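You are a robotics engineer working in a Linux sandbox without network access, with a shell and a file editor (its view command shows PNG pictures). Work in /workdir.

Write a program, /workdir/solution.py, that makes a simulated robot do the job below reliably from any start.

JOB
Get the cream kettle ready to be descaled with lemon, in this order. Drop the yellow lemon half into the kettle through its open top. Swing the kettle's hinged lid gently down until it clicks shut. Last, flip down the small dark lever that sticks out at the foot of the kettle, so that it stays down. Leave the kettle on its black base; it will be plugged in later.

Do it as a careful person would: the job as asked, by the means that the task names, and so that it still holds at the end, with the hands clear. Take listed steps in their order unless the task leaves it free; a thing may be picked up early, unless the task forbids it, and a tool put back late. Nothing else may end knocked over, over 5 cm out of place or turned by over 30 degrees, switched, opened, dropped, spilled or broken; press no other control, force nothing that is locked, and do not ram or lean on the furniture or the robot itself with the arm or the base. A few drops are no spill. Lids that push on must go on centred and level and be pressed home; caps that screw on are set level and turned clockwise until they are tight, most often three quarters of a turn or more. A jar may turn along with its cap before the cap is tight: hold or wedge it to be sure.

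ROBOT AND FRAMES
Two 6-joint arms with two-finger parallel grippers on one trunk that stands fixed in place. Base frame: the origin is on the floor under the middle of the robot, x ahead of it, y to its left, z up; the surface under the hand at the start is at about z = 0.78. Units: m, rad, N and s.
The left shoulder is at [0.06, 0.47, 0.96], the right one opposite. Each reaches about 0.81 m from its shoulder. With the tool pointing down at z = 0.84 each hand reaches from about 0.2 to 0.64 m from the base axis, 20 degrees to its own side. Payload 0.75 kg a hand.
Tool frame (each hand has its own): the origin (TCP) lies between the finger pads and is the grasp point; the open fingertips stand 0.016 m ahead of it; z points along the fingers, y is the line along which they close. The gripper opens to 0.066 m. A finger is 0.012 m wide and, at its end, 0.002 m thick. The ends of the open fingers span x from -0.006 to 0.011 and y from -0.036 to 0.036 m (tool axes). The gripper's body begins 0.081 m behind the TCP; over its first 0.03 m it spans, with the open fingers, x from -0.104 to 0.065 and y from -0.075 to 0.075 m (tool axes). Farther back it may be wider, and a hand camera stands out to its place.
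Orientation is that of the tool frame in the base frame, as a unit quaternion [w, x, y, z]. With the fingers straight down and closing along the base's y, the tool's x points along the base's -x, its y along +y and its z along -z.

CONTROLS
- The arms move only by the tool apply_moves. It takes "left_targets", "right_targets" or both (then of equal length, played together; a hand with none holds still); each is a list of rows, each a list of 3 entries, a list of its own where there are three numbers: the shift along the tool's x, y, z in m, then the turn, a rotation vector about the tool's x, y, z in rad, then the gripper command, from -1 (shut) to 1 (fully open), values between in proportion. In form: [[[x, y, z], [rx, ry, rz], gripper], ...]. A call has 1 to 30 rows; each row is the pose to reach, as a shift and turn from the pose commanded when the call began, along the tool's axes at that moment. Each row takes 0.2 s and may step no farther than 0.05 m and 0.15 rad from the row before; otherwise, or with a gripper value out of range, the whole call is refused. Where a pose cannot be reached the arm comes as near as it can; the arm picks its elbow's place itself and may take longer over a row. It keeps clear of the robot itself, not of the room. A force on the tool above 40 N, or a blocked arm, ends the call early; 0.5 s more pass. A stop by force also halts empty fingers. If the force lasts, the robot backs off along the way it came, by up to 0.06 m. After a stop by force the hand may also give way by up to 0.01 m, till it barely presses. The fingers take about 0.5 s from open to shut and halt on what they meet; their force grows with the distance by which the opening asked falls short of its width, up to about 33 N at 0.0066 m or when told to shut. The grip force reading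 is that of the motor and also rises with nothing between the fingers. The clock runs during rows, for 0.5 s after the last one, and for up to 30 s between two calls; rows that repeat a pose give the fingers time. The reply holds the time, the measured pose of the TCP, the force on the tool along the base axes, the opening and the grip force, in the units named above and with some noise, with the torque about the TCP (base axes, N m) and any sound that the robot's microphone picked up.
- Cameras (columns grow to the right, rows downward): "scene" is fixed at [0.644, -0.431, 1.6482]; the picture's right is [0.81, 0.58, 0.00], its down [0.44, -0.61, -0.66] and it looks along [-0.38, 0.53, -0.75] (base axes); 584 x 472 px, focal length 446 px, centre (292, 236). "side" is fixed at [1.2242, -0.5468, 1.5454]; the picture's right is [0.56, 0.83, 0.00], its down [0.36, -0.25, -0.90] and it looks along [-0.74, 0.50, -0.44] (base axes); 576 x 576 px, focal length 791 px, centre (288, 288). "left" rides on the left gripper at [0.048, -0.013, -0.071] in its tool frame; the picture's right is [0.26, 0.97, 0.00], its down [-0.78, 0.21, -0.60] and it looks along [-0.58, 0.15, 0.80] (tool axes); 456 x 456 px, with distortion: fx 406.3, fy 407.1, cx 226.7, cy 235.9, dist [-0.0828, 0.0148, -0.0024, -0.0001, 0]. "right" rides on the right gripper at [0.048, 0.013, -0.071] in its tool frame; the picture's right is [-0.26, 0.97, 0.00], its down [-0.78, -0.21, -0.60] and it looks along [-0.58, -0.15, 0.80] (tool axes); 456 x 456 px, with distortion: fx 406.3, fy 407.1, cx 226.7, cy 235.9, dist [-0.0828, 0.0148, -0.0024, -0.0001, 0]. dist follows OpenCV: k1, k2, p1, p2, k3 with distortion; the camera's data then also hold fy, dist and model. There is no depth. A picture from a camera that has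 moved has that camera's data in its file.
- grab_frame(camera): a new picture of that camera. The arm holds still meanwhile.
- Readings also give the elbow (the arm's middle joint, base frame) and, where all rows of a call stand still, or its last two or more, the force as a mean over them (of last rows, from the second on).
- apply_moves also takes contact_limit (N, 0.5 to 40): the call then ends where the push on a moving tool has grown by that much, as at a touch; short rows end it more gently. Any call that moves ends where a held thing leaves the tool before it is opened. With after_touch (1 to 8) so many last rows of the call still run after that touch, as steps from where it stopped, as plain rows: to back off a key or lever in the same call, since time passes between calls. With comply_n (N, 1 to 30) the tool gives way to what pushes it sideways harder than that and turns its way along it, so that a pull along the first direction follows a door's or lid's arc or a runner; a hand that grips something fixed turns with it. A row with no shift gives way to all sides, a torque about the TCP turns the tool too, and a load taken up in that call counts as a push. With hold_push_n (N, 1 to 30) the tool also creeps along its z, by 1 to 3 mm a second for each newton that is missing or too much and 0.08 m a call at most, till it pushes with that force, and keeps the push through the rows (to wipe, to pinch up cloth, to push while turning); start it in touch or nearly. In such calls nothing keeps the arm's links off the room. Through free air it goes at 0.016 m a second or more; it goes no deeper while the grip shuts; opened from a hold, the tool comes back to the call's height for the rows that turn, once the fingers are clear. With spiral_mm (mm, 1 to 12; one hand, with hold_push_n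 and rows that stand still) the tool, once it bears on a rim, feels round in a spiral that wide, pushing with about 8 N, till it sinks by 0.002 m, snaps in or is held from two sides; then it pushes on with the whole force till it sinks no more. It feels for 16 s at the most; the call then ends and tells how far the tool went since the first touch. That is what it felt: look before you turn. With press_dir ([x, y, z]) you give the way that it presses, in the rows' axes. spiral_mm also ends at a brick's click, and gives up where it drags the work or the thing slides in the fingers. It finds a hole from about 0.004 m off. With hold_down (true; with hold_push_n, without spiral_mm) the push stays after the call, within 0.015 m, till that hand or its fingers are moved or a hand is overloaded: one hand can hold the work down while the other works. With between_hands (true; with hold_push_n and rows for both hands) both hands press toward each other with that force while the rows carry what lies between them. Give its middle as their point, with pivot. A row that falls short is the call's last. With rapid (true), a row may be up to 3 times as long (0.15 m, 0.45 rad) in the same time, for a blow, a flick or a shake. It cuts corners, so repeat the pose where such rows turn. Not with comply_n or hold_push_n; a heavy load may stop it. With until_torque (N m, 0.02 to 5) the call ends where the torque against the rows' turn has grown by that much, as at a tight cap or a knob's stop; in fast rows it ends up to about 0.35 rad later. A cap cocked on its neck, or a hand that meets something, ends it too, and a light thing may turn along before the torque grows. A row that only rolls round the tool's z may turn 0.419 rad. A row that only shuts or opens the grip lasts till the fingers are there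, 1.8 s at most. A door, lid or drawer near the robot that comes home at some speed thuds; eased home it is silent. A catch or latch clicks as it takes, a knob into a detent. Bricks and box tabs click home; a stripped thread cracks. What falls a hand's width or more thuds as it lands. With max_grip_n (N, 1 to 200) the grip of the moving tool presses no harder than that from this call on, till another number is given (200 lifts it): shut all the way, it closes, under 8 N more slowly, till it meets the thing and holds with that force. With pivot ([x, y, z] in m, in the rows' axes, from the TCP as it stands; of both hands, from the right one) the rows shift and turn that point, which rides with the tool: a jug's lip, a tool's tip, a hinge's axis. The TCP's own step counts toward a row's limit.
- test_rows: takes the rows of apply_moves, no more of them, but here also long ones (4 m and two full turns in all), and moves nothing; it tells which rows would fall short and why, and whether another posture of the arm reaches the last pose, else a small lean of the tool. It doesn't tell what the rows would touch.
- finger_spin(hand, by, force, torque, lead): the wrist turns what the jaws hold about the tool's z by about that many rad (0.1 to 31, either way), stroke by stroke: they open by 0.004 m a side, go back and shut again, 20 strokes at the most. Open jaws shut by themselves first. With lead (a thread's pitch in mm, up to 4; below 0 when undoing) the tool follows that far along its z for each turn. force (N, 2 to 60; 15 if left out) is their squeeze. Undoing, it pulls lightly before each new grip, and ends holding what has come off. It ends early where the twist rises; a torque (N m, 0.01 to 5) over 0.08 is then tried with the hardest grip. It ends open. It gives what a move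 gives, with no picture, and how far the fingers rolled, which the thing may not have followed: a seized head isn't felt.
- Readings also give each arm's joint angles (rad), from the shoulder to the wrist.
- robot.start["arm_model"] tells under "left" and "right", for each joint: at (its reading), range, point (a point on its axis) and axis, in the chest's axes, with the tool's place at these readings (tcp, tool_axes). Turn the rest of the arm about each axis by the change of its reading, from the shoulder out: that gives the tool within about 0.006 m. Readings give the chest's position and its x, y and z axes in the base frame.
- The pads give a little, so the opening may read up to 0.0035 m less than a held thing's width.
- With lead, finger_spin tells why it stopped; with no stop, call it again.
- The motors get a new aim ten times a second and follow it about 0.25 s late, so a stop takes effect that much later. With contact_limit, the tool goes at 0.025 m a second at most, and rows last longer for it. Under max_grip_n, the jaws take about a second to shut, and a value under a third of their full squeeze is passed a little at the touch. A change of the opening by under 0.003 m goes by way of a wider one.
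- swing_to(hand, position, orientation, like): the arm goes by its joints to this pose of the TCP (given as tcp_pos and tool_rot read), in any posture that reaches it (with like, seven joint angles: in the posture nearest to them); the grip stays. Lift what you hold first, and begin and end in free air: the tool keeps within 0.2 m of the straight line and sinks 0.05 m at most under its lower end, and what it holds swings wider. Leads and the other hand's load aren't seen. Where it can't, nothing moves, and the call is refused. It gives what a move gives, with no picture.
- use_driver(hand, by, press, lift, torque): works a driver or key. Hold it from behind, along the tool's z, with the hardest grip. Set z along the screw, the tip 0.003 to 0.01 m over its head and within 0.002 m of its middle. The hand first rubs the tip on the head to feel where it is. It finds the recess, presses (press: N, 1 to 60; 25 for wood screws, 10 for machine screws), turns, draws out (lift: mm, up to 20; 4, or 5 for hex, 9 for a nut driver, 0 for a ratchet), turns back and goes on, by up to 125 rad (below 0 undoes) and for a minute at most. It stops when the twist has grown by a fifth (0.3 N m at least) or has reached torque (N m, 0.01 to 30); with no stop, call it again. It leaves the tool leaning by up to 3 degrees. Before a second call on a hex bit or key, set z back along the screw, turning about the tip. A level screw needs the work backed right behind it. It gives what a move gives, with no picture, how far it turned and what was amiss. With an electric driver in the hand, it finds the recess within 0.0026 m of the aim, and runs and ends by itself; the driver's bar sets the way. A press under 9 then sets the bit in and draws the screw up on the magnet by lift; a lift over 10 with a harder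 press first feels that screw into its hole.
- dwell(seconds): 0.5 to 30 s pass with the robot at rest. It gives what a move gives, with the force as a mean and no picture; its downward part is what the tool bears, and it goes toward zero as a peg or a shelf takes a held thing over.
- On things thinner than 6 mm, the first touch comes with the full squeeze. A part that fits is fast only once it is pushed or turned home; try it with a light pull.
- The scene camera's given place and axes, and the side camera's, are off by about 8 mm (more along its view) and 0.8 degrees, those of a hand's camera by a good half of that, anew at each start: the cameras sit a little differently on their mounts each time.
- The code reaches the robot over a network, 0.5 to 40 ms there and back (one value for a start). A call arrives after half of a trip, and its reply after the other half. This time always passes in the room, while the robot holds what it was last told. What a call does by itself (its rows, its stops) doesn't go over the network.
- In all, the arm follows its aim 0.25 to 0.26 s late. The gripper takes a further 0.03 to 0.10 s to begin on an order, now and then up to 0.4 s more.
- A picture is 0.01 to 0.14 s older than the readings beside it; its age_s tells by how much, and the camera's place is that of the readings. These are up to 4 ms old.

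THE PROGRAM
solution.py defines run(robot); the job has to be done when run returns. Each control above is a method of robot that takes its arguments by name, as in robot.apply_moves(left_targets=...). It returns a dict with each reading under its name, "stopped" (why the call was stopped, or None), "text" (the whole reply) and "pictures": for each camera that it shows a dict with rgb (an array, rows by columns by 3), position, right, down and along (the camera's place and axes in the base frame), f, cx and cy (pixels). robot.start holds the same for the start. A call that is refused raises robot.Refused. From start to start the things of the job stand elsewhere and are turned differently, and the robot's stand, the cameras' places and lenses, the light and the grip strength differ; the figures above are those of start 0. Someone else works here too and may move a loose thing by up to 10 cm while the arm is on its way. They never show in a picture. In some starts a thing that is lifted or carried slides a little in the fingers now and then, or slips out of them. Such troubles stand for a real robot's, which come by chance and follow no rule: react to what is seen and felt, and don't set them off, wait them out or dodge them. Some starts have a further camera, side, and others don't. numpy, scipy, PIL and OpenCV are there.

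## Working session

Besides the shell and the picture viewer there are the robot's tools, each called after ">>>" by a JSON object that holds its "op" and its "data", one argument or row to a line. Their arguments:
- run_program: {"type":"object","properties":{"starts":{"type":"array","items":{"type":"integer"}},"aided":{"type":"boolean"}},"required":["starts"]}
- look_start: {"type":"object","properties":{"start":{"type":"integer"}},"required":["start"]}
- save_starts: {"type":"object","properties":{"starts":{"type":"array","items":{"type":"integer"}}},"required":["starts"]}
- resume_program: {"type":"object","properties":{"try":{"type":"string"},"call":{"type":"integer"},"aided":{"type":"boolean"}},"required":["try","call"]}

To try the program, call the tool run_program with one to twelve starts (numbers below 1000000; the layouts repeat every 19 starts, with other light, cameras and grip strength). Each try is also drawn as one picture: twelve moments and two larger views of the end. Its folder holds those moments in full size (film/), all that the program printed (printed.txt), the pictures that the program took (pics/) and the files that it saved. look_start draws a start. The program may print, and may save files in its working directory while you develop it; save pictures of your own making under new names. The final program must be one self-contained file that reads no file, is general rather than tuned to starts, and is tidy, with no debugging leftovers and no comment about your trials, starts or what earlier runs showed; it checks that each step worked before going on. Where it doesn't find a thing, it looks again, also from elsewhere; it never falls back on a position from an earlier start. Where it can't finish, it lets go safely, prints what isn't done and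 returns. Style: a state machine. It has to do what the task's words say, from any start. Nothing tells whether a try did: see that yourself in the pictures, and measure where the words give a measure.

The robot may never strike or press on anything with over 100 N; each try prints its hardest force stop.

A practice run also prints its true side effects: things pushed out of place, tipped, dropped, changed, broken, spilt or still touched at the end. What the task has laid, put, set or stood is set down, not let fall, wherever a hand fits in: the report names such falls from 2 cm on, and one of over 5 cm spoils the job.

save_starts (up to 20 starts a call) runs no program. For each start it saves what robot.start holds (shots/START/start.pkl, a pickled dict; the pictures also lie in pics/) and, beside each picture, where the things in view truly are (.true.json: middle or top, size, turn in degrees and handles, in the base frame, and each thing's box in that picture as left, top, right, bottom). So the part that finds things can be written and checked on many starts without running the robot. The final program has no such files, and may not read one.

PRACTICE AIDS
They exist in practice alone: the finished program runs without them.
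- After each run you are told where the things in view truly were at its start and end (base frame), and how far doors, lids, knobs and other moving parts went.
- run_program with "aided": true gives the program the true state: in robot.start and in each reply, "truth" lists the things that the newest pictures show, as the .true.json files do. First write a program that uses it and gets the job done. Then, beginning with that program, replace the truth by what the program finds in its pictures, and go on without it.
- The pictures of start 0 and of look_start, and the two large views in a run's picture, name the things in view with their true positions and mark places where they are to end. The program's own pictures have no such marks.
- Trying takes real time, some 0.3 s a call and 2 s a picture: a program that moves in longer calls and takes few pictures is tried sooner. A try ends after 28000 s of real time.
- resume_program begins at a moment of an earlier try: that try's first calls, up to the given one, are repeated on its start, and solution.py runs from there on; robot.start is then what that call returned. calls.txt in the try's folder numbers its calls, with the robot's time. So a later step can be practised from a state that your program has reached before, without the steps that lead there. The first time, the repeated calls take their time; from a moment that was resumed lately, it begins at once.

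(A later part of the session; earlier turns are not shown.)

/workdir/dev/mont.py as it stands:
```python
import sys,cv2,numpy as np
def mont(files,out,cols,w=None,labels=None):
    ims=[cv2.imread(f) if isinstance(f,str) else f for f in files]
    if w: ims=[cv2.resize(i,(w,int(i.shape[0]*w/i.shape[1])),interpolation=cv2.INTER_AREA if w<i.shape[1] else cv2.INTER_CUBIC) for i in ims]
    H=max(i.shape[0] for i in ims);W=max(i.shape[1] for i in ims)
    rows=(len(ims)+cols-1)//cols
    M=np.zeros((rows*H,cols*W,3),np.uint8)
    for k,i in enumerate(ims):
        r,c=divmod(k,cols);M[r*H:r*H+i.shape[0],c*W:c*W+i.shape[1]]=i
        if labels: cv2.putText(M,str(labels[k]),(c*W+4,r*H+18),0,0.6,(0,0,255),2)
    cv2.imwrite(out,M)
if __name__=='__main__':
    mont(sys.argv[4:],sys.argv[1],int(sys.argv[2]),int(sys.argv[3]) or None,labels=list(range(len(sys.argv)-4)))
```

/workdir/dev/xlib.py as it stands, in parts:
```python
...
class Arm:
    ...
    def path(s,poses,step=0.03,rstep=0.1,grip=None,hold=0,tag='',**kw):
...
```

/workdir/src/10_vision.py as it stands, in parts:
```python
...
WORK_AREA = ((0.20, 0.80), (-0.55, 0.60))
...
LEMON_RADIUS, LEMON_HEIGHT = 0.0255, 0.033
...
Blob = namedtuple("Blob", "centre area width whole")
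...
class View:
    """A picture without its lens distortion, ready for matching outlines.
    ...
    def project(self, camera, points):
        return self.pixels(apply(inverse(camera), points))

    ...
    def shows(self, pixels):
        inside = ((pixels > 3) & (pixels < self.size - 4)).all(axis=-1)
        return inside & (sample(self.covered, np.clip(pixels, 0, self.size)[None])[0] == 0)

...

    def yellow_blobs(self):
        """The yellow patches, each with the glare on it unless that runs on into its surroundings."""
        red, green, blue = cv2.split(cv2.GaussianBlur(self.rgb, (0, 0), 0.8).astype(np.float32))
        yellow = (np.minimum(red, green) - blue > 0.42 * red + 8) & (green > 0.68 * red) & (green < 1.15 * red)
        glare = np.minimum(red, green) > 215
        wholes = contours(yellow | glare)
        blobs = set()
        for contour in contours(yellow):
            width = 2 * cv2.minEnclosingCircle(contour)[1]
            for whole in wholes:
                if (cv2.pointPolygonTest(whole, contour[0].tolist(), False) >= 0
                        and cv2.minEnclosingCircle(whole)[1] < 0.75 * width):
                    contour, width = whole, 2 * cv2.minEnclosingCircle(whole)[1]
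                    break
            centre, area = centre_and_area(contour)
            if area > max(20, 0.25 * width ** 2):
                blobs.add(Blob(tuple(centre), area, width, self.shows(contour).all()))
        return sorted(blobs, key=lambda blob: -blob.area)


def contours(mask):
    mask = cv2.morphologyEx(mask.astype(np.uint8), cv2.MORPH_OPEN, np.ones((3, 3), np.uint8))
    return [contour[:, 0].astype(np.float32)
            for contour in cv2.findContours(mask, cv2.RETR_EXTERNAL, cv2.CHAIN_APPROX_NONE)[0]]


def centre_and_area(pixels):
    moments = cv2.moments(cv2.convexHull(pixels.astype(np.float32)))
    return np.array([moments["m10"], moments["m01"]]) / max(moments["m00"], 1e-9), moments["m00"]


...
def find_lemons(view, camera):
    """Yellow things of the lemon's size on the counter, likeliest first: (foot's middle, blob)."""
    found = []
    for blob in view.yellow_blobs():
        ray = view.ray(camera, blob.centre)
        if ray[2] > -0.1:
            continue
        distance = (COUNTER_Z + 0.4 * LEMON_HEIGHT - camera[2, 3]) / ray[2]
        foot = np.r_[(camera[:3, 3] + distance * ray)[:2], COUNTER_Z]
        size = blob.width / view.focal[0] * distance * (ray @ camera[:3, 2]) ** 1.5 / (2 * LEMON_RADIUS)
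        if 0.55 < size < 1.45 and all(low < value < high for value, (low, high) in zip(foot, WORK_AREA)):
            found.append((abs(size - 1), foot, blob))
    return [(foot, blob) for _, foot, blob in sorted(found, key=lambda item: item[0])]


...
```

View /workdir/viz/m.png

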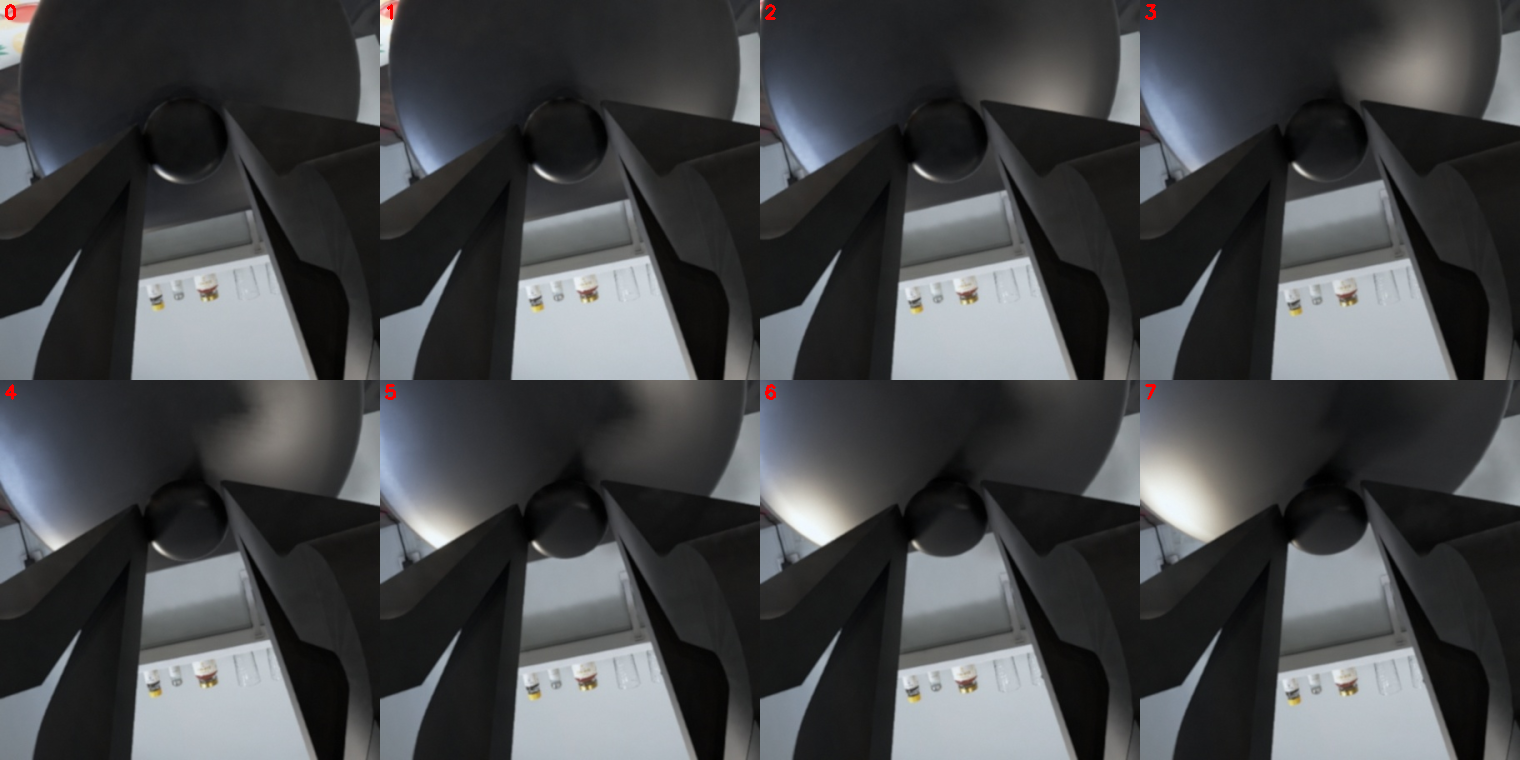

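```bash
cd /workdir; for r in runs/00[2-5]*; do echo "#### $r"; wc -l $r/printed.txt; cut -c1-170 $r/printed.txt | head -45; done | head -150
```

```text
#### runs/002_start6
36 runs/002_start6/printed.txt
[{'name': 'lemon half', 'centre': [0.397, 0.236, 0.797], 'size': [0.052, 0.049, 0.033], 'yaw': -108.0, 'tilt': 0, 'foot_top_z': [0.78, 0.813]}, {'name': 'kettle', 'centre
          r t=1.6 p=[ 0.2679 -0.1128  1.1774] err=[ 0.5  0.6 -2. ] rerr=[-0.1 -0.   0. ] F=[-1.7, -2.1, -4.3] w=0.0 gf=24.0 stop=None []
time: 1.6
left_tcp_pos: [0.3003, 0.4712, 1.1752]
left_tool_rot: [-0.004, 0.0, 1.0, 0.002]
left_ft_force: [0.3, 0.9, 0.6]
left_mean force: [0.09, 0.61, 0.11]
left_wrist_torque: [-0.07, -0.04, -0.03]
left_grip_width: 0.066
left_grip_force: 0.2
left_joint angles: [-0.002, -0.316, 0.0, 1.506, -0.003, 1.96, -0.003]
left_elbow: [0.0257, 0.4701, 1.2637]
right_tcp_pos: [0.2679, -0.1128, 1.1774]
right_tool_rot: [-0.002, -0.001, 1.0, -0.005]
right_ft_force: [-1.7, -2.1, -4.3]
right_mean force: [-0.96, -0.85, -2.3]
right_wrist_torque: [0.0, -0.08, -0.04]
right_grip_width: 0.0
right_grip_force: 24.0
right_joint angles: [1.044, 0.353, 0.0, 0.67, 0.002, 2.129, 1.04]
right_elbow: [0.1409, -0.3312, 1.2203]
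right joints allow a turn about the tool's z of: [1.92, -4.014]
chest position: [-0.0001, 0.0002, 0.96]
chest axes: [[1.0, 0.0, 0.0], [0.0, 1.0, 0.0], [0.0, 0.0, 1.0]]
dict_keys(['stopped', 'text', 'time', 'left_tcp_pos', 'left_tool_rot', 'left_ft_force', 'left_mean force', 'left_wrist_torque', 'left_grip_width', 'left_grip_force', 'lef
taken dict_keys(['stopped', 'text', 'taken', 'truth', 'pictures', 'tag', 'cam'])
          r t=3.7 p=[ 0.2605 -0.2068  1.1357] err=[ 0.5  3.2 -4.3] rerr=[-0.5  0.5 -0.1] F=[8.5, 12.8, 10.1] w=0.0 gf=24.4 stop=None []
          r t=5.1 p=[ 0.2313 -0.1821  1.0341] err=[ 1.3 -2.1  4.1] rerr=[0.5 0.  0.4] F=[1.9, 2.0, 6.3] w=0.0 gf=24.1 stop=None []
          r t=6.4 p=[ 0.2513 -0.1597  0.9386] err=[1.3 0.3 8.6] rerr=[ 0.8  0.  -0.1] F=[2.1, 0.7, 7.2] w=0.0 gf=24.8 stop=None []
          r t=7.5 p=[ 0.2842 -0.13    0.8958] err=[1.2 1.  7.8] rerr=[ 0.5 -0.1 -0.5] F=[1.6, 0.5, 6.5] w=0.0 gf=24.6 stop=None []
          r t=8.5 p=[ 0.3053 -0.1179  0.861 ] err=[-2.7 -1.9  3. ] rerr=[-0.1  0.3 -0.2] F=[-7.0, -9.5, 2.5] w=0.0 gf=24.4 stop=None []
          r t=10.5 p=[ 0.2311 -0.1801  1.022 ] err=[ 1.1 -0.1 -8. ] rerr=[-1.   0.4  0.1] F=[0.4, 2.0, -7.3] w=0.0 gf=24.0 stop=None []
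          r t=12.2 p=[ 0.2202 -0.3001  1.1349] err=[ 0.2 -0.1 -5.1] rerr=[-0.3  0.5  0.2] F=[0.3, 2.4, -7.8] w=0.0 gf=24.0 stop=None []
          l t=14.3 p=[0.3145 0.2957 1.0516] err=[-0.4  2.7  4.6] rerr=[ 0.1 -0.4  0.3] F=[0.5, -0.1, 4.8] w=0.066 gf=0.1 stop=None []
          l t=15.8 p=[0.3575 0.2645 0.9192] err=[ 1.6 -0.   2.2] rerr=[ 0.1 -0.5 -0. ] F=[1.0, -1.9, 6.9] w=0.066 gf=0.0 stop=None []
          l t=16.9 p=[0.3817 0.2478 0.8625] err=[1.1 0.4 5.5] rerr=[ 0.3 -0.4 -0. ] F=[1.8, -1.1, 6.8] w=0.066 gf=0.0 stop=None []
#### runs/003_start6
56 runs/003_start6/printed.txt
          r t=3.4 p=[ 0.3406 -0.223   1.1599] err=[ 2.1  0.1 -3.3] rerr=[-0.2  0.9  0. ] F=[10.5, 6.6, 8.1] w=0.066 gf=0.1 stop=None []
          r t=4.7 p=[ 0.3881 -0.1666  1.0897] err=[-0.4 -3.5  6.5] rerr=[ 0.4 -0.3 -0.1] F=[0.3, -0.7, 5.4] w=0.0002 gf=23.6 stop=None []
          r t=6.9 p=[ 0.3864 -0.1377  1.0834] err=[-2.1 -4.   1.1] rerr=[0.1 0.2 0.1] F=[-10.2, -9.8, -3.8] w=0.0002 gf=23.8 stop=None []
90 81.8 [0.42, -0.081, 0.894] [-9.56, -8.95, -4.35] []
          r t=8.4 p=[ 0.3868 -0.1242  1.0852] err=[-1.7 -3.7  2. ] rerr=[0.1 0.2 0.1] F=[-10.3, -9.3, -3.9] w=0.0002 gf=24.3 stop=None []
80 81.8 [0.42, -0.081, 0.894] [-9.42, -9.46, -4.49] []
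          r t=9.9 p=[ 0.3861 -0.1112  1.0837] err=[-2.4 -3.9  1.9] rerr=[-0.   0.1  0.1] F=[-9.5, -9.3, -4.1] w=0.0002 gf=24.1 stop=None []
70 74.4 [0.42, -0.081, 0.894] [-9.42, -10.16, -4.47] []
          r t=11.4 p=[ 0.3866 -0.0989  1.08  ] err=[-1.9 -4.3  1.8] rerr=[-0.   0.1  0.1] F=[-9.7, -10.1, -3.6] w=0.0002 gf=23.7 stop=None []
60 -0.0 [0.42, -0.081, 0.894] [-9.63, -10.54, -4.44] ['heard: click']
          r t=13.0 p=[ 0.3869 -0.086   1.0749] err=[-1.6 -3.4  2.5] rerr=[-0.   0.2  0. ] F=[-10.1, -10.8, -4.4] w=0.0002 gf=23.6 stop=None []
50 -0.0 [0.42, -0.081, 0.894] [-9.47, -10.61, -4.7] []
          r t=14.5 p=[ 0.3867 -0.0761  1.0672] err=[-1.8 -4.2  2.5] rerr=[-0.1  0.1  0. ] F=[-8.7, -10.7, -3.2] w=0.0002 gf=23.8 stop=None []
40 -0.0 [0.42, -0.081, 0.894] [-9.59, -11.23, -4.03] []
          r t=16.0 p=[ 0.387  -0.0669  1.0582] err=[-1.5 -4.2  3.1] rerr=[-0.1  0.1  0. ] F=[-8.3, -10.3, -2.6] w=0.0002 gf=23.4 stop=None []
30 -0.0 [0.42, -0.081, 0.894] [-8.76, -10.66, -3.41] []
          r t=17.5 p=[ 0.3883 -0.0581  1.0502] err=[-0.2 -2.8  6. ] rerr=[ 0.3 -0.2  0. ] F=[0.0, -2.8, 3.9] w=0.0002 gf=23.9 stop=None []
20 -0.0 [0.42, -0.081, 0.894] [-0.49, -2.18, 4.33] []
          r t=19.1 p=[ 0.3884 -0.0527  1.0431] err=[-0.1 -1.9  8.5] rerr=[ 0.3 -0.5 -0. ] F=[1.4, -0.3, 6.0] w=0.0002 gf=24.5 stop=None []
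12 -0.0 [0.42, -0.081, 0.894] [2.0, 0.26, 6.06] []
          r t=20.4 p=[ 0.3891 -0.0502  1.035 ] err=[ 0.6 -1.9  8. ] rerr=[ 0.4 -0.3 -0.1] F=[1.6, 0.2, 6.4] w=0.0002 gf=23.6 stop=None []
6 -0.0 [0.42, -0.081, 0.894] [1.93, 0.53, 6.45] []
          r t=21.7 p=[ 0.3897 -0.0489  1.0294] err=[ 1.2 -1.8  7.5] rerr=[ 0.4 -0.3 -0.1] F=[1.1, 1.2, 7.1] w=0.0002 gf=23.7 stop=None []
2 -0.0 [0.42, -0.081, 0.894] [1.89, 0.54, 6.89] []
          r t=23.0 p=[ 0.3893 -0.0481  1.0234] err=[ 0.8 -1.8  6.8] rerr=[ 0.4 -0.3 -0.1] F=[2.3, 0.9, 6.5] w=0.0002 gf=23.8 stop=None []
-2 -0.0 [0.42, -0.081, 0.894] [2.21, 1.04, 6.7] []
          r t=24.3 p=[ 0.3891 -0.047   1.0185] err=[ 0.6 -1.2  7.1] rerr=[ 0.5 -0.3 -0. ] F=[0.8, 0.5, 7.0] w=0.0002 gf=24.2 stop=None []
-6 -0.0 [0.42, -0.081, 0.894] [1.66, 0.84, 6.27] []
          r t=25.6 p=[ 0.3894 -0.047   1.014 ] err=[ 0.9 -1.3  7.9] rerr=[ 0.4 -0.3 -0.1] F=[0.8, -0.9, 6.6] w=0.0002 gf=23.8 stop=None []
-10 -0.0 [0.42, -0.081, 0.894] [0.79, -0.46, 6.86] []
          r t=27.0 p=[ 0.39   -0.0456  1.0137] err=[ 1.5  0.4 12.9] rerr=[ 1.2 -0.6 -0.1] F=[4.5, 4.0, 13.0] w=0.0002 gf=23.8 stop=None []
-14 -0.0 [0.42, -0.081, 0.894] [5.05, 3.71, 13.34] []
          r t=28.1 p=[ 0.3886 -0.0555  1.0519] err=[  0.1   1.2 -17.4] rerr=[-1.3  1.4  0.3] F=[0.6, 1.7, -9.0] w=0.0002 gf=24.3 stop=None []
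{'name': 'kettle lid', 'centre': [0.421, -0.053, 0.995], 'handles': [[0.42, -0.037, 1.018]], 'moves': 'turns', 'axis': [1.0, 0.0, 0.0], 'pivot': [0.42, -0.111, 0.995], 'n
          r t=30.2 p=[ 0.2623 -0.1876  1.098 ] err=[ 2.3  2.4 -2. ] rerr=[0.1 0.2 0.3] F=[8.4, 10.4, 5.6] w=0.0002 gf=23.8 stop=None []
          r t=32.1 p=[ 0.2633 -0.1403  0.9262] err=[0.3 0.7 8.2] rerr=[ 0.9 -0.2 -0.6] F=[1.4, 0.6, 7.3] w=0.0002 gf=23.7 stop=None []
          r t=33.4 p=[ 0.3125 -0.113   0.8561] err=[-3.8 -2.6  4.2] rerr=[ 0.2  0.1 -0.1] F=[-6.2, -8.0, 3.7] w=0.0002 gf=23.8 stop=None []
          r t=35.0 p=[ 0.3146 -0.1112  0.8468] err=[-1.7 -0.8  4.9] rerr=[ 0.3 -0.  -0.1] F=[-4.2, -6.9, 5.0] w=0.0002 gf=23.4 stop=None []
0.01 0.0 [0.42, -0.081, 0.894] [-4.82, -7.03, 4.9] []
          r t=36.3 p=[ 0.3158 -0.1103  0.8417] err=[-0.5  0.1  4.8] rerr=[ 0.4 -0.1 -0.1] F=[-4.4, -5.2, 5.8] w=0.0002 gf=24.0 stop=None []
0.005 0.0 [0.42, -0.081, 0.894] [-4.45, -5.15, 5.51] []
          r t=37.6 p=[ 0.3163 -0.1095  0.8372] err=[0.  0.9 5.3] rerr=[ 0.5 -0.2 -0.2] F=[-2.7, -3.0, 4.7] w=0.0002 gf=23.6 stop=None []
0 0.0 [0.42, -0.081, 0.894] [-2.16, -3.19, 5.55] []
          r t=38.9 p=[ 0.3168 -0.1087  0.8324] err=[0.5 1.7 5.5] rerr=[ 0.6 -0.3 -0.2] F=[-2.1, -3.0, 6.0] w=0.0002 gf=23.6 stop=None []
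-0.005 0.0 [0.42, -0.081, 0.894] [-1.94, -1.72, 5.35] []
#### runs/004_start6
31 runs/004_start6/printed.txt
          r t=3.4 p=[ 0.3406 -0.223   1.1599] err=[ 2.1  0.1 -3.3] rerr=[-0.2  0.9  0. ] F=[10.5, 6.6, 8.1] w=0.066 gf=0.1 stop=None []
          r t=4.7 p=[ 0.3881 -0.1665  1.09  ] err=[-0.4 -3.4  6.8] rerr=[ 0.6 -0.3  0. ] F=[2.4, -0.9, 7.1] w=0.0 gf=23.8 stop=None []
          r t=6.2 p=[ 0.3862 -0.1196  1.0835] err=[-2.3 -4.4  0.6] rerr=[0.3 0.3 0.2] F=[-9.6, -9.7, -4.5] w=0.0 gf=23.6 stop=None []
          r t=6.9 p=[ 0.3864 -0.118   1.0834] err=[-2.1 -4.2  0.6] rerr=[0.3 0.3 0.2] F=[-9.9, -10.0, -4.7] w=0.0 gf=23.9 stop=None []
75.0 79.0 ['time: 6.9']
          r t=7.7 p=[ 0.3864 -0.1171  1.0845] err=[-2.1 -4.6  1.8] rerr=[0.3 0.3 0.2] F=[-8.6, -9.5, -4.8] w=0.0 gf=24.3 stop=None []
74.0 78.4 ['time: 7.7']
          r t=8.4 p=[ 0.3869 -0.1164  1.0838] err=[-1.6 -5.2  1.3] rerr=[0.2 0.3 0.1] F=[-9.7, -9.7, -4.6] w=0.0 gf=23.9 stop=None []
73.0 77.9 ['time: 8.4']
          r t=9.1 p=[ 0.3869 -0.1146  1.0842] err=[-1.6 -4.7  1.9] rerr=[0.3 0.3 0.2] F=[-9.8, -10.3, -5.3] w=0.0 gf=24.0 stop=None []
72.0 76.7 ['time: 9.1']
          r t=9.8 p=[ 0.3864 -0.1137  1.0843] err=[-2.1 -5.1  2.2] rerr=[0.3 0.3 0.2] F=[-9.1, -9.1, -4.3] w=0.0 gf=23.6 stop=None []
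71.0 76.1 ['time: 9.8']
          r t=10.5 p=[ 0.3873 -0.1119  1.0842] err=[-1.2 -4.6  2.4] rerr=[0.3 0.3 0.2] F=[-10.2, -10.4, -5.5] w=0.0 gf=24.3 stop=None []
70.0 74.8 ['time: 10.5']
          r t=11.2 p=[ 0.3864 -0.1106  1.084 ] err=[-2.1 -4.6  2.4] rerr=[0.3 0.3 0.2] F=[-9.2, -9.2, -3.9] w=0.0 gf=23.7 stop=None []
69.0 65.4 ['time: 11.2']
 taken 65.4
 taken 59.2
 taken 50.3
 taken 37.9
 taken 15.9
 taken -0.0
          r t=12.2 p=[ 0.386  -0.1085  1.083 ] err=[-2.5 -3.8  1.7] rerr=[0.2 0.4 0.3] F=[-9.4, -10.6, -4.6] w=0.0 gf=23.5 stop=None []
68.0 -0.0 ['time: 12.2']
 taken -0.0
 taken -0.0
 taken -0.0
 taken -0.0
 taken -0.0
 taken -0.0
#### runs/005_start15
24 runs/005_start15/printed.txt
          r t=1.2 p=[ 0.2772 -0.2201  1.1804] err=[ 0.2  0.3 -0.1] rerr=[0.1 0.  0.1] F=[4.8, 5.2, 8.6] w=0.043 gf=0.1 stop=None []
          l t=2.6 p=[0.3003 0.4704 1.1763] err=[-0.1  0.1  0.1] rerr=[0. 0. 0.] F=[-1.6, -1.3, -3.0] w=0.0432 gf=0.0 stop=None []
          r t=3.7 p=[ 0.2773 -0.22    1.1801] err=[ 0.3  0.4 -0.4] rerr=[0.1 0.  0.1] F=[4.6, 5.3, 7.7] w=0.0231 gf=0.0 stop=None []
          l t=5.1 p=[0.3002 0.4705 1.1764] err=[-0.2  0.2  0.2] rerr=[0. 0. 0.] F=[-2.0, -1.3, -2.9] w=0.023 gf=0.1 stop=None []
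          r t=6.4 p=[ 0.2772 -0.22    1.18  ] err=[ 0.2  0.4 -0.5] rerr=[0.1 0.  0.1] F=[0.7, 0.4, 0.0] w=0.0661 gf=0.0 stop=None []
          l t=7.8 p=[0.3002 0.4703 1.1765] err=[-0.2  0.   0.3] rerr=[0. 0. 0.] F=[-1.6, 0.7, -2.5] w=0.0659 gf=0.0 stop=None []
          r t=9.3 p=[ 0.223  -0.197   1.1367] err=[ 3.   3.  -3.3] rerr=[-0.7  0.3 -0.8] F=[9.0, 14.1, 11.5] w=0.0661 gf=0.0 stop=None []
          r t=11.1 p=[ 0.2501 -0.1975  1.0767] err=[ 0.1  2.5 -3.3] rerr=[-0.7  0.3 -0. ] F=[5.4, 12.6, 7.4] w=0.0661 gf=0.1 stop=None []
          r t=12.8 p=[ 0.2565 -0.1943  0.9262] err=[3.5 1.7 8.2] rerr=[ 1.1 -0.4 -0.6] F=[0.8, 1.3, 6.1] w=0.0661 gf=0.0 stop=None []
          r t=14.0 p=[ 0.282  -0.1817  0.8706] err=[-1.  -2.7  2.6] rerr=[ 0.2 -0.2 -0.1] F=[-7.3, -9.9, 4.3] w=0.0661 gf=0.0 stop=None []
          r t=15.7 p=[ 0.2534 -0.198   1.009 ] err=[ 0.4 -2.  -9. ] rerr=[-1.   0.1 -0.2] F=[1.5, 0.6, -9.6] w=0.0661 gf=0.0 stop=None []
          r t=17.1 p=[ 0.2986 -0.2236  1.0931] err=[-1.4  0.4 -8.9] rerr=[-0.7  0.3  0.2] F=[-0.1, 1.3, -9.4] w=0.0661 gf=0.1 stop=None []
          r t=19.8 p=[ 0.3863 -0.3343  1.0897] err=[-3.7 -0.3 -2.3] rerr=[ 0.3  0.4 -0.2] F=[-11.4, 3.4, -5.8] w=0.0661 gf=0.0 stop=None []
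          r t=21.0 p=[ 0.4062 -0.2672  1.0901] err=[-3.8 -3.2 -1.9] rerr=[0.3 0.1 0.2] F=[-13.5, -3.1, -5.1] w=0.0661 gf=0.1 stop=None []
          r t=21.9 p=[ 0.411  -0.2095  1.0946] err=[-3.3 -3.2 -0.3] rerr=[0.4 0.2 0.2] F=[-13.8, -4.5, -5.0] w=0.0661 gf=0.2 stop=None []
          r t=23.5 p=[ 0.3942 -0.3331  1.1174] err=[ 4.2  0.9 -4.6] rerr=[ 0.8  1.1 -0.2] F=[12.9, -0.7, 1.4] w=0.0661 gf=0.0 stop=None []
          r t=26.6 p=[ 0.22   -0.3512  1.1373] err=[ 0.  -1.2 -2.7] rerr=[ 0.3 -0.   0.3] F=[-3.4, -3.6, -10.6] w=0.0661 gf=0.0 stop=None []
          l t=29.7 p=[0.2849 0.1154 1.0959] err=[-1.6  4.  -4.1] rerr=[1.1 0.1 0.7] F=[-7.4, 12.3, -7.6] w=0.0659 gf=0.0 stop=None []
          l t=31.4 p=[0.3383 0.0273 1.0521] err=[-1.6  0.5  2.1] rerr=[ 0.4 -0.4 -0.1] F=[1.2, -3.6, 8.2] w=0.0659 gf=0.2 stop=None []
          l t=32.5 p=[0.306  0.0813 1.0884] err=[  3.5  -4.7 -11.6] rerr=[1.3 0.2 0. ] F=[7.3, -12.4, 2.8] w=0.0659 gf=0.1 stop=None []
          l t=35.1 p=[0.3037 0.0821 1.0882] err=[  1.2  -3.9 -11.8] rerr=[ 1.8  0.5 -0.2] F=[8.2, -14.3, 5.0] w=0.0659 gf=0.0 stop=None []
          l t=37.8 p=[0.3031 0.0823 1.088 ] err=[  0.6  -3.7 -12. ] rerr=[ 1.9  0.2 -0.1] F=[7.2, -14.5, 4.0] w=0.0659 gf=0.1 stop=None []
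          l t=39.4 p=[ 0.3633 -0.0131  1.0738] err=[-3.3  2.4 -6.2] rerr=[ 1.1 -0.3 -0.2] F=[-9.0, 13.0, -5.9] w=0.0659 gf=0.1 stop=None []
          l t=40.5 p=[ 0.4012 -0.0725  1.0441] err=[-2.8  2.1 -5.9] rerr=[ 1.1 -0.2 -0.3] F=[-12.0, 16.7, -4.4] w=0.0659 gf=0.0 stop=None []
#### runs/005_start5
24 runs/005_start5/printed.txt
          r t=1.2 p=[ 0.258  -0.1341  1.1796] err=[ 0.4 -0.1  0. ] rerr=[ 0.  -0.1  0. ] F=[-1.3, -4.1, -5.3] w=0.043 gf=0.1 stop=None []
          l t=2.5 p=[0.3008 0.4703 1.1753] err=[-0.2  0.1 -0.1] rerr=[0. 0. 0.] F=[1.0, -0.1, 2.2] w=0.0432 gf=0.1 stop=None []
          r t=3.9 p=[ 0.2573 -0.1338  1.1796] err=[-0.3  0.2  0. ] rerr=[0.  0.1 0.1] F=[0.9, 1.4, 0.8] w=0.023 gf=0.1 stop=None []
          l t=5.2 p=[0.3008 0.4702 1.1752] err=[-0.2  0.  -0.2] rerr=[-0.   0.1  0. ] F=[2.2, 0.2, 3.3] w=0.023 gf=0.1 stop=None []
```

```bash
cd /workdir; export OMP_NUM_THREADS=1; cat > dev/t.py <<'EOF'
import sys,glob,json
exec(open('src/10_vision.py').read())
sys.path.insert(0,'dev')
from mont import mont
def load(f):
    p=json.load(open(f[:-4]+'.json'));p['rgb']=cv2.imread(f)[...,::-1];return p
ims=[]
for n in ['037_scene','038_side','041_scene','042_side','044_left','059_left','061_left','072_left']:
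    v=View(load(f'runs/012_start207/pics/{n}.png'))
    c=v.project(v.camera,np.array([0.379,0.147,0.80]))
    d=np.linalg.norm(v.camera[:3,3]-[0.379,0.147,0.8]); r=int(0.06*v.focal[0]/d)
    crop=cv2.getRectSubPix(v.rgb,(2*r,2*r),tuple(c.astype(float)))
    print(n,c.round(),r,crop[r-2:r+2,r-2:r+2].mean(axis=(0,1)).round(),[ (np.round(b.centre),round(b.area)) for b in v.yellow_blobs()][:3])
    ims.append(cv2.resize(crop[...,::-1],(350,350),interpolation=cv2.INTER_NEAREST))
mont(ims,'viz/m.png',4)
EOF
python dev/t.py
```

```text
037_scene [326. 289.] 29 [251. 246. 160.] []
038_side [330. 441.] 38 [250. 247. 157.] [(array([341., 427.]), 38), (array([344., 439.]), 27)]
041_scene [326. 289.] 29 [251. 248. 188.] []
042_side [330. 441.] 38 [253. 252. 209.] []
044_left [ 93. 146.] 47 [92. 74. 71.] [(array([119., 139.]), 1008)]
059_left [232. 140.] 127 [235. 222. 181.] [(array([203., 150.]), 9933)]
061_left [252. 160.] 208 [227. 212. 163.] [(array([212., 206.]), 10405), (array([179., 198.]), 793), (array([153., 160.]), 62)]
072_left [249. 161.] 210 [248. 232. 176.] [(array([225., 163.]), 28348), (array([175., 199.]), 818), (array([209., 224.]), 360)]
```

View /workdir/viz/m.png

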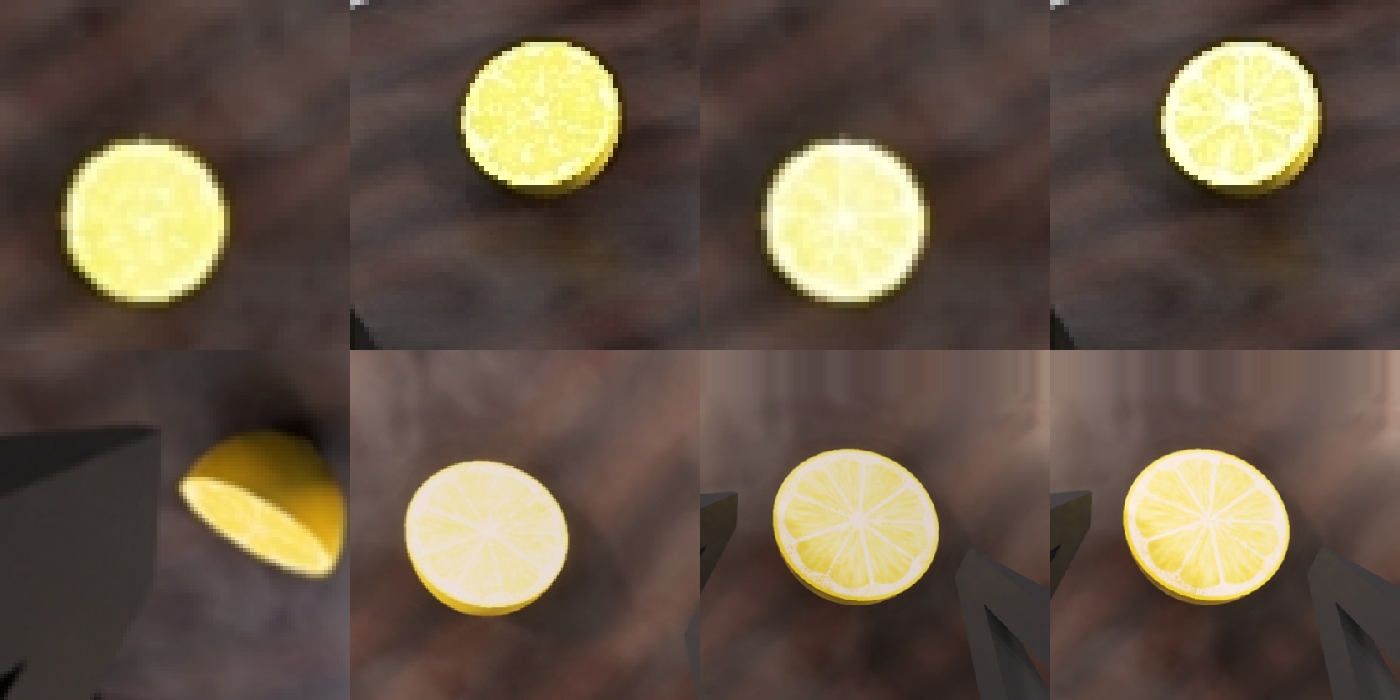

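```bash
cd /workdir; ls shots | wc -l; ls shots | tr '\n' ' '; ls shots/100 shots/100/pics; python dev/mont.py viz/m.png 3 584 shots/100/pics/*scene.png shots/107/pics/*scene.png shots/121/pics/*scene.png shots/100/pics/*side.png shots/107/pics/*side.png shots/121/pics/*side.png; for s in $(ls shots); do ls shots/$s/pics | grep -c side.png; done | sort | uniq -c
```

```text
59
0 1 10 100 101 102 103 104 105 106 107 108 109 11 110 111 112 113 114 115 116 117 118 119 12 120 121 122 123 124 125 126 127 128 129 13 130 131 132 133 134 135 136 137 138 139 14 15 16 17 18 2 3 4 5 6 7 8 9 shots/100:
pics
start.pkl

shots/100/pics:
000_left.json
000_left.png
000_left.true.json
000_right.json
000_right.png
000_right.true.json
000_scene.json
000_scene.png
000_scene.true.json
000_side.json
000_side.png
000_side.true.json
     59 1
```

View /workdir/viz/m.png

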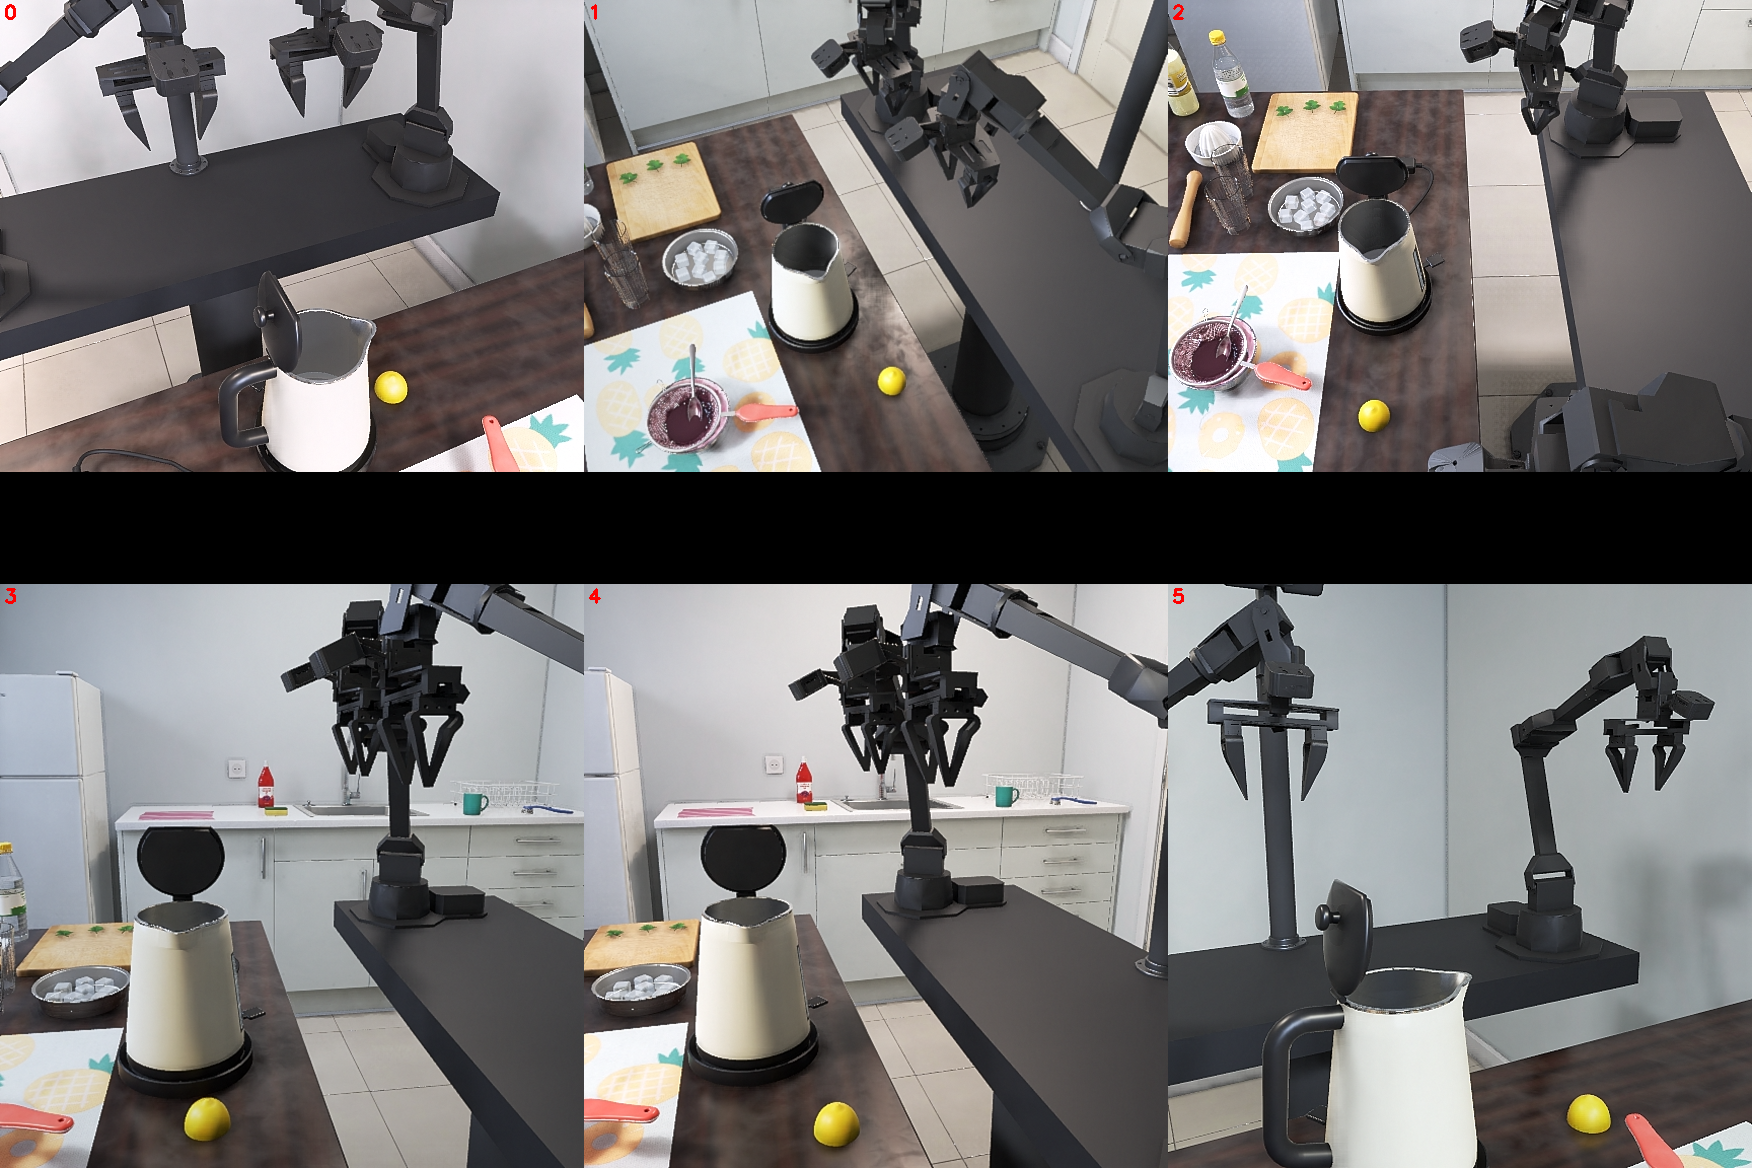

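```bash
cd /workdir; export OMP_NUM_THREADS=1; cp -r src dev/src_v12; python - <<'EOF'
s=open('src/10_vision.py').read()
a=s.index('    def yellow_blobs(self):'); b=s.index('def contours(mask):')
s=s[:a]+'''    def yellow_blobs(self):
        """Patches of the peel's yellow, alone and with glare or the pale cut face. Largest first."""
        red, green, blue = cv2.split(cv2.GaussianBlur(self.rgb, (0, 0), 0.8).astype(np.float32))
        light = np.minimum(red, green)
        tint = (light - blue - 8) / (red + 1) * (green > 0.68 * red) * (green < 1.15 * red)
        peel = tint > 0.42
        pale = (light > 215) | (light > 160) & (tint > 0.06)

        def stands_out(contour):
            inside = cv2.fillPoly(np.zeros_like(self.covered), [contour.astype(np.int32)], 1)
            border = cv2.dilate(inside, np.ones((9, 9), np.uint8)) - inside
            return (cv2.contourArea(contour) > 0.9 * centre_and_area(contour)[1]
                    and cv2.mean(tint, inside)[0] > 0.06
                    and cv2.mean(light, border)[0] < 0.7 * cv2.mean(light, inside)[0])

        blobs = []
        for contour in contours(peel) + list(filter(stands_out, contours(peel | pale))):
            centre, area = centre_and_area(contour)
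            width = 2 * cv2.minEnclosingCircle(contour)[1]
            if area > 0.25 * width ** 2:
                blobs.append(Blob(centre, area, width, self.shows(contour).all()))
        return sorted(blobs, key=lambda blob: -blob.area)


'''+s[b:]
s=s.replace('''            for contour in cv2.findContours(mask, cv2.RETR_EXTERNAL, cv2.CHAIN_APPROX_NONE)[0]]''','''            for contour in cv2.findContours(mask, cv2.RETR_EXTERNAL, cv2.CHAIN_APPROX_NONE)[0]
            if cv2.contourArea(contour) > 20]''')
s=s.replace('''        if 0.55 < size < 1.45 and all(low < value < high for value, (low, high) in zip(foot, WORK_AREA)):
            found.append((abs(size - 1), foot, blob))''','''        if (0.55 < size < 1.45 and all(low < value < high for value, (low, high) in zip(foot, WORK_AREA))
                and all(np.linalg.norm(foot - other) > LEMON_RADIUS for _, other, _ in found)):
            found.append((abs(size - 1), foot, blob))''')
open('src/10_vision.py','w').write(s)
EOF
cat > dev/tl2.py <<'EOF'
import sys,glob,json,os
from multiprocessing import Pool
import cv2,numpy as np
cv2.setNumThreads(1)
NEW={};OLD={}
exec(open('src/10_vision.py').read(),NEW); exec(open('dev/src_v12/10_vision.py').read(),OLD)
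sys.path.insert(0,'dev')
from mont import mont
def load(f):
    p=json.load(open(f[:-4]+'.json'));p['rgb']=cv2.imread(f)[...,::-1];return p
def one(f):
    p=load(f);r=[]
    for M in (OLD,NEW):
        v=M['View'](p);r.append([(foot,tuple(b)) for foot,b in M['find_lemons'](v,v.camera)])
    o,n=r
    same=len(o)==len(n) and all(np.linalg.norm(a[0]-b[0])<0.002 and abs(a[1][1]/b[1][1]-1)<0.08 for a,b in zip(o,n))
    if same and len(n)<2: return None
    im=v.rgb[...,::-1].copy()
    for L,c in ((o,(0,0,255)),(n,(0,255,0))):
        for k,(foot,b) in enumerate(L): cv2.circle(im,tuple(int(x) for x in b[0]),int(np.sqrt(b[1]/np.pi))+(6 if c[1] else 3),c,2 if k==0 else 1)
    return f,len(o),len(n),im
if __name__=='__main__':
    fs=sorted(glob.glob('shots/*/pics/*.png')+[f for g in sys.argv[1:] for f in glob.glob(g+'/pics/*.png')])
    R=[r for r in Pool(8).map(one,fs,8) if r]
    print(len(fs),len(R))
    for k,r in enumerate(R[:60]): print(k,*r[:3])
    if R: mont([r[3] for r in R[:30]],'viz/m.png',6,300,labels=list(range(30)))
EOF
nproc; time python dev/tl2.py 'runs/01*'
```

```text
1
1033 58
0 runs/010_start15/pics/000_side.png 1 1
1 runs/010_start15/pics/002_side.png 1 1
2 runs/010_start15/pics/004_side.png 1 1
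3 runs/010_start8/pics/007_left.png 0 1
4 runs/010_start8/pics/035_left.png 1 1
5 runs/010_start8/pics/041_right.png 0 1
6 runs/011_start1/pics/107_right.png 0 1
7 runs/011_start2/pics/000_left.png 1 2
8 runs/011_start3/pics/000_scene.png 1 2
9 runs/011_start3/pics/000_side.png 1 1
10 runs/011_start3/pics/001_scene.png 1 2
11 runs/011_start3/pics/002_side.png 1 1
12 runs/011_start3/pics/003_scene.png 1 2
13 runs/011_start3/pics/004_side.png 1 1
14 runs/011_start3/pics/022_left.png 1 1
15 runs/012_start200/pics/000_left.png 1 1
16 runs/012_start200/pics/014_left.png 0 1
17 runs/012_start202/pics/000_side.png 2 2
18 runs/012_start202/pics/002_side.png 2 2
19 runs/012_start202/pics/004_side.png 2 2
20 runs/012_start205/pics/000_side.png 1 1
21 runs/012_start205/pics/002_side.png 1 1
22 runs/012_start205/pics/004_side.png 1 1
23 runs/012_start207/pics/037_scene.png 0 1
24 runs/012_start207/pics/038_side.png 0 1
25 runs/012_start207/pics/041_scene.png 0 1
26 runs/012_start207/pics/042_side.png 0 1
27 runs/012_start207/pics/047_scene.png 0 1
28 runs/012_start207/pics/048_side.png 0 1
29 runs/012_start207/pics/050_scene.png 0 1
30 runs/012_start207/pics/051_side.png 0 1
31 runs/012_start207/pics/056_left.png 1 1
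32 runs/012_start207/pics/061_left.png 1 1
33 runs/012_start207/pics/087_left.png 7 6
34 runs/012_start211/pics/000_left.png 1 2
35 shots/0/pics/000_scene.png 1 2
36 shots/100/pics/000_left.png 1 1
37 shots/110/pics/000_scene.png 1 2
38 shots/110/pics/000_side.png 1 1
39 shots/120/pics/000_scene.png 1 2
40 shots/122/pics/000_side.png 1 1
41 shots/123/pics/000_side.png 1 1
42 shots/124/pics/000_scene.png 0 1
43 shots/126/pics/000_left.png 1 2
44 shots/127/pics/000_left.png 1 2
45 shots/127/pics/000_scene.png 1 2
46 shots/128/pics/000_scene.png 1 1
47 shots/129/pics/000_scene.png 1 1
48 shots/136/pics/000_side.png 1 1
49 shots/137/pics/000_left.png 1 1
50 shots/138/pics/000_left.png 1 1
51 shots/14/pics/000_right.png 0 1
52 shots/15/pics/000_side.png 1 1
53 shots/16/pics/000_scene.png 1 2
54 shots/2/pics/000_left.png 1 2
55 shots/3/pics/000_scene.png 1 2
56 shots/3/pics/000_side.png 1 1
57 shots/7/pics/000_left.png 1 2
real	0m48.226s
user	1m21.913s
sys	0m7.061s
```

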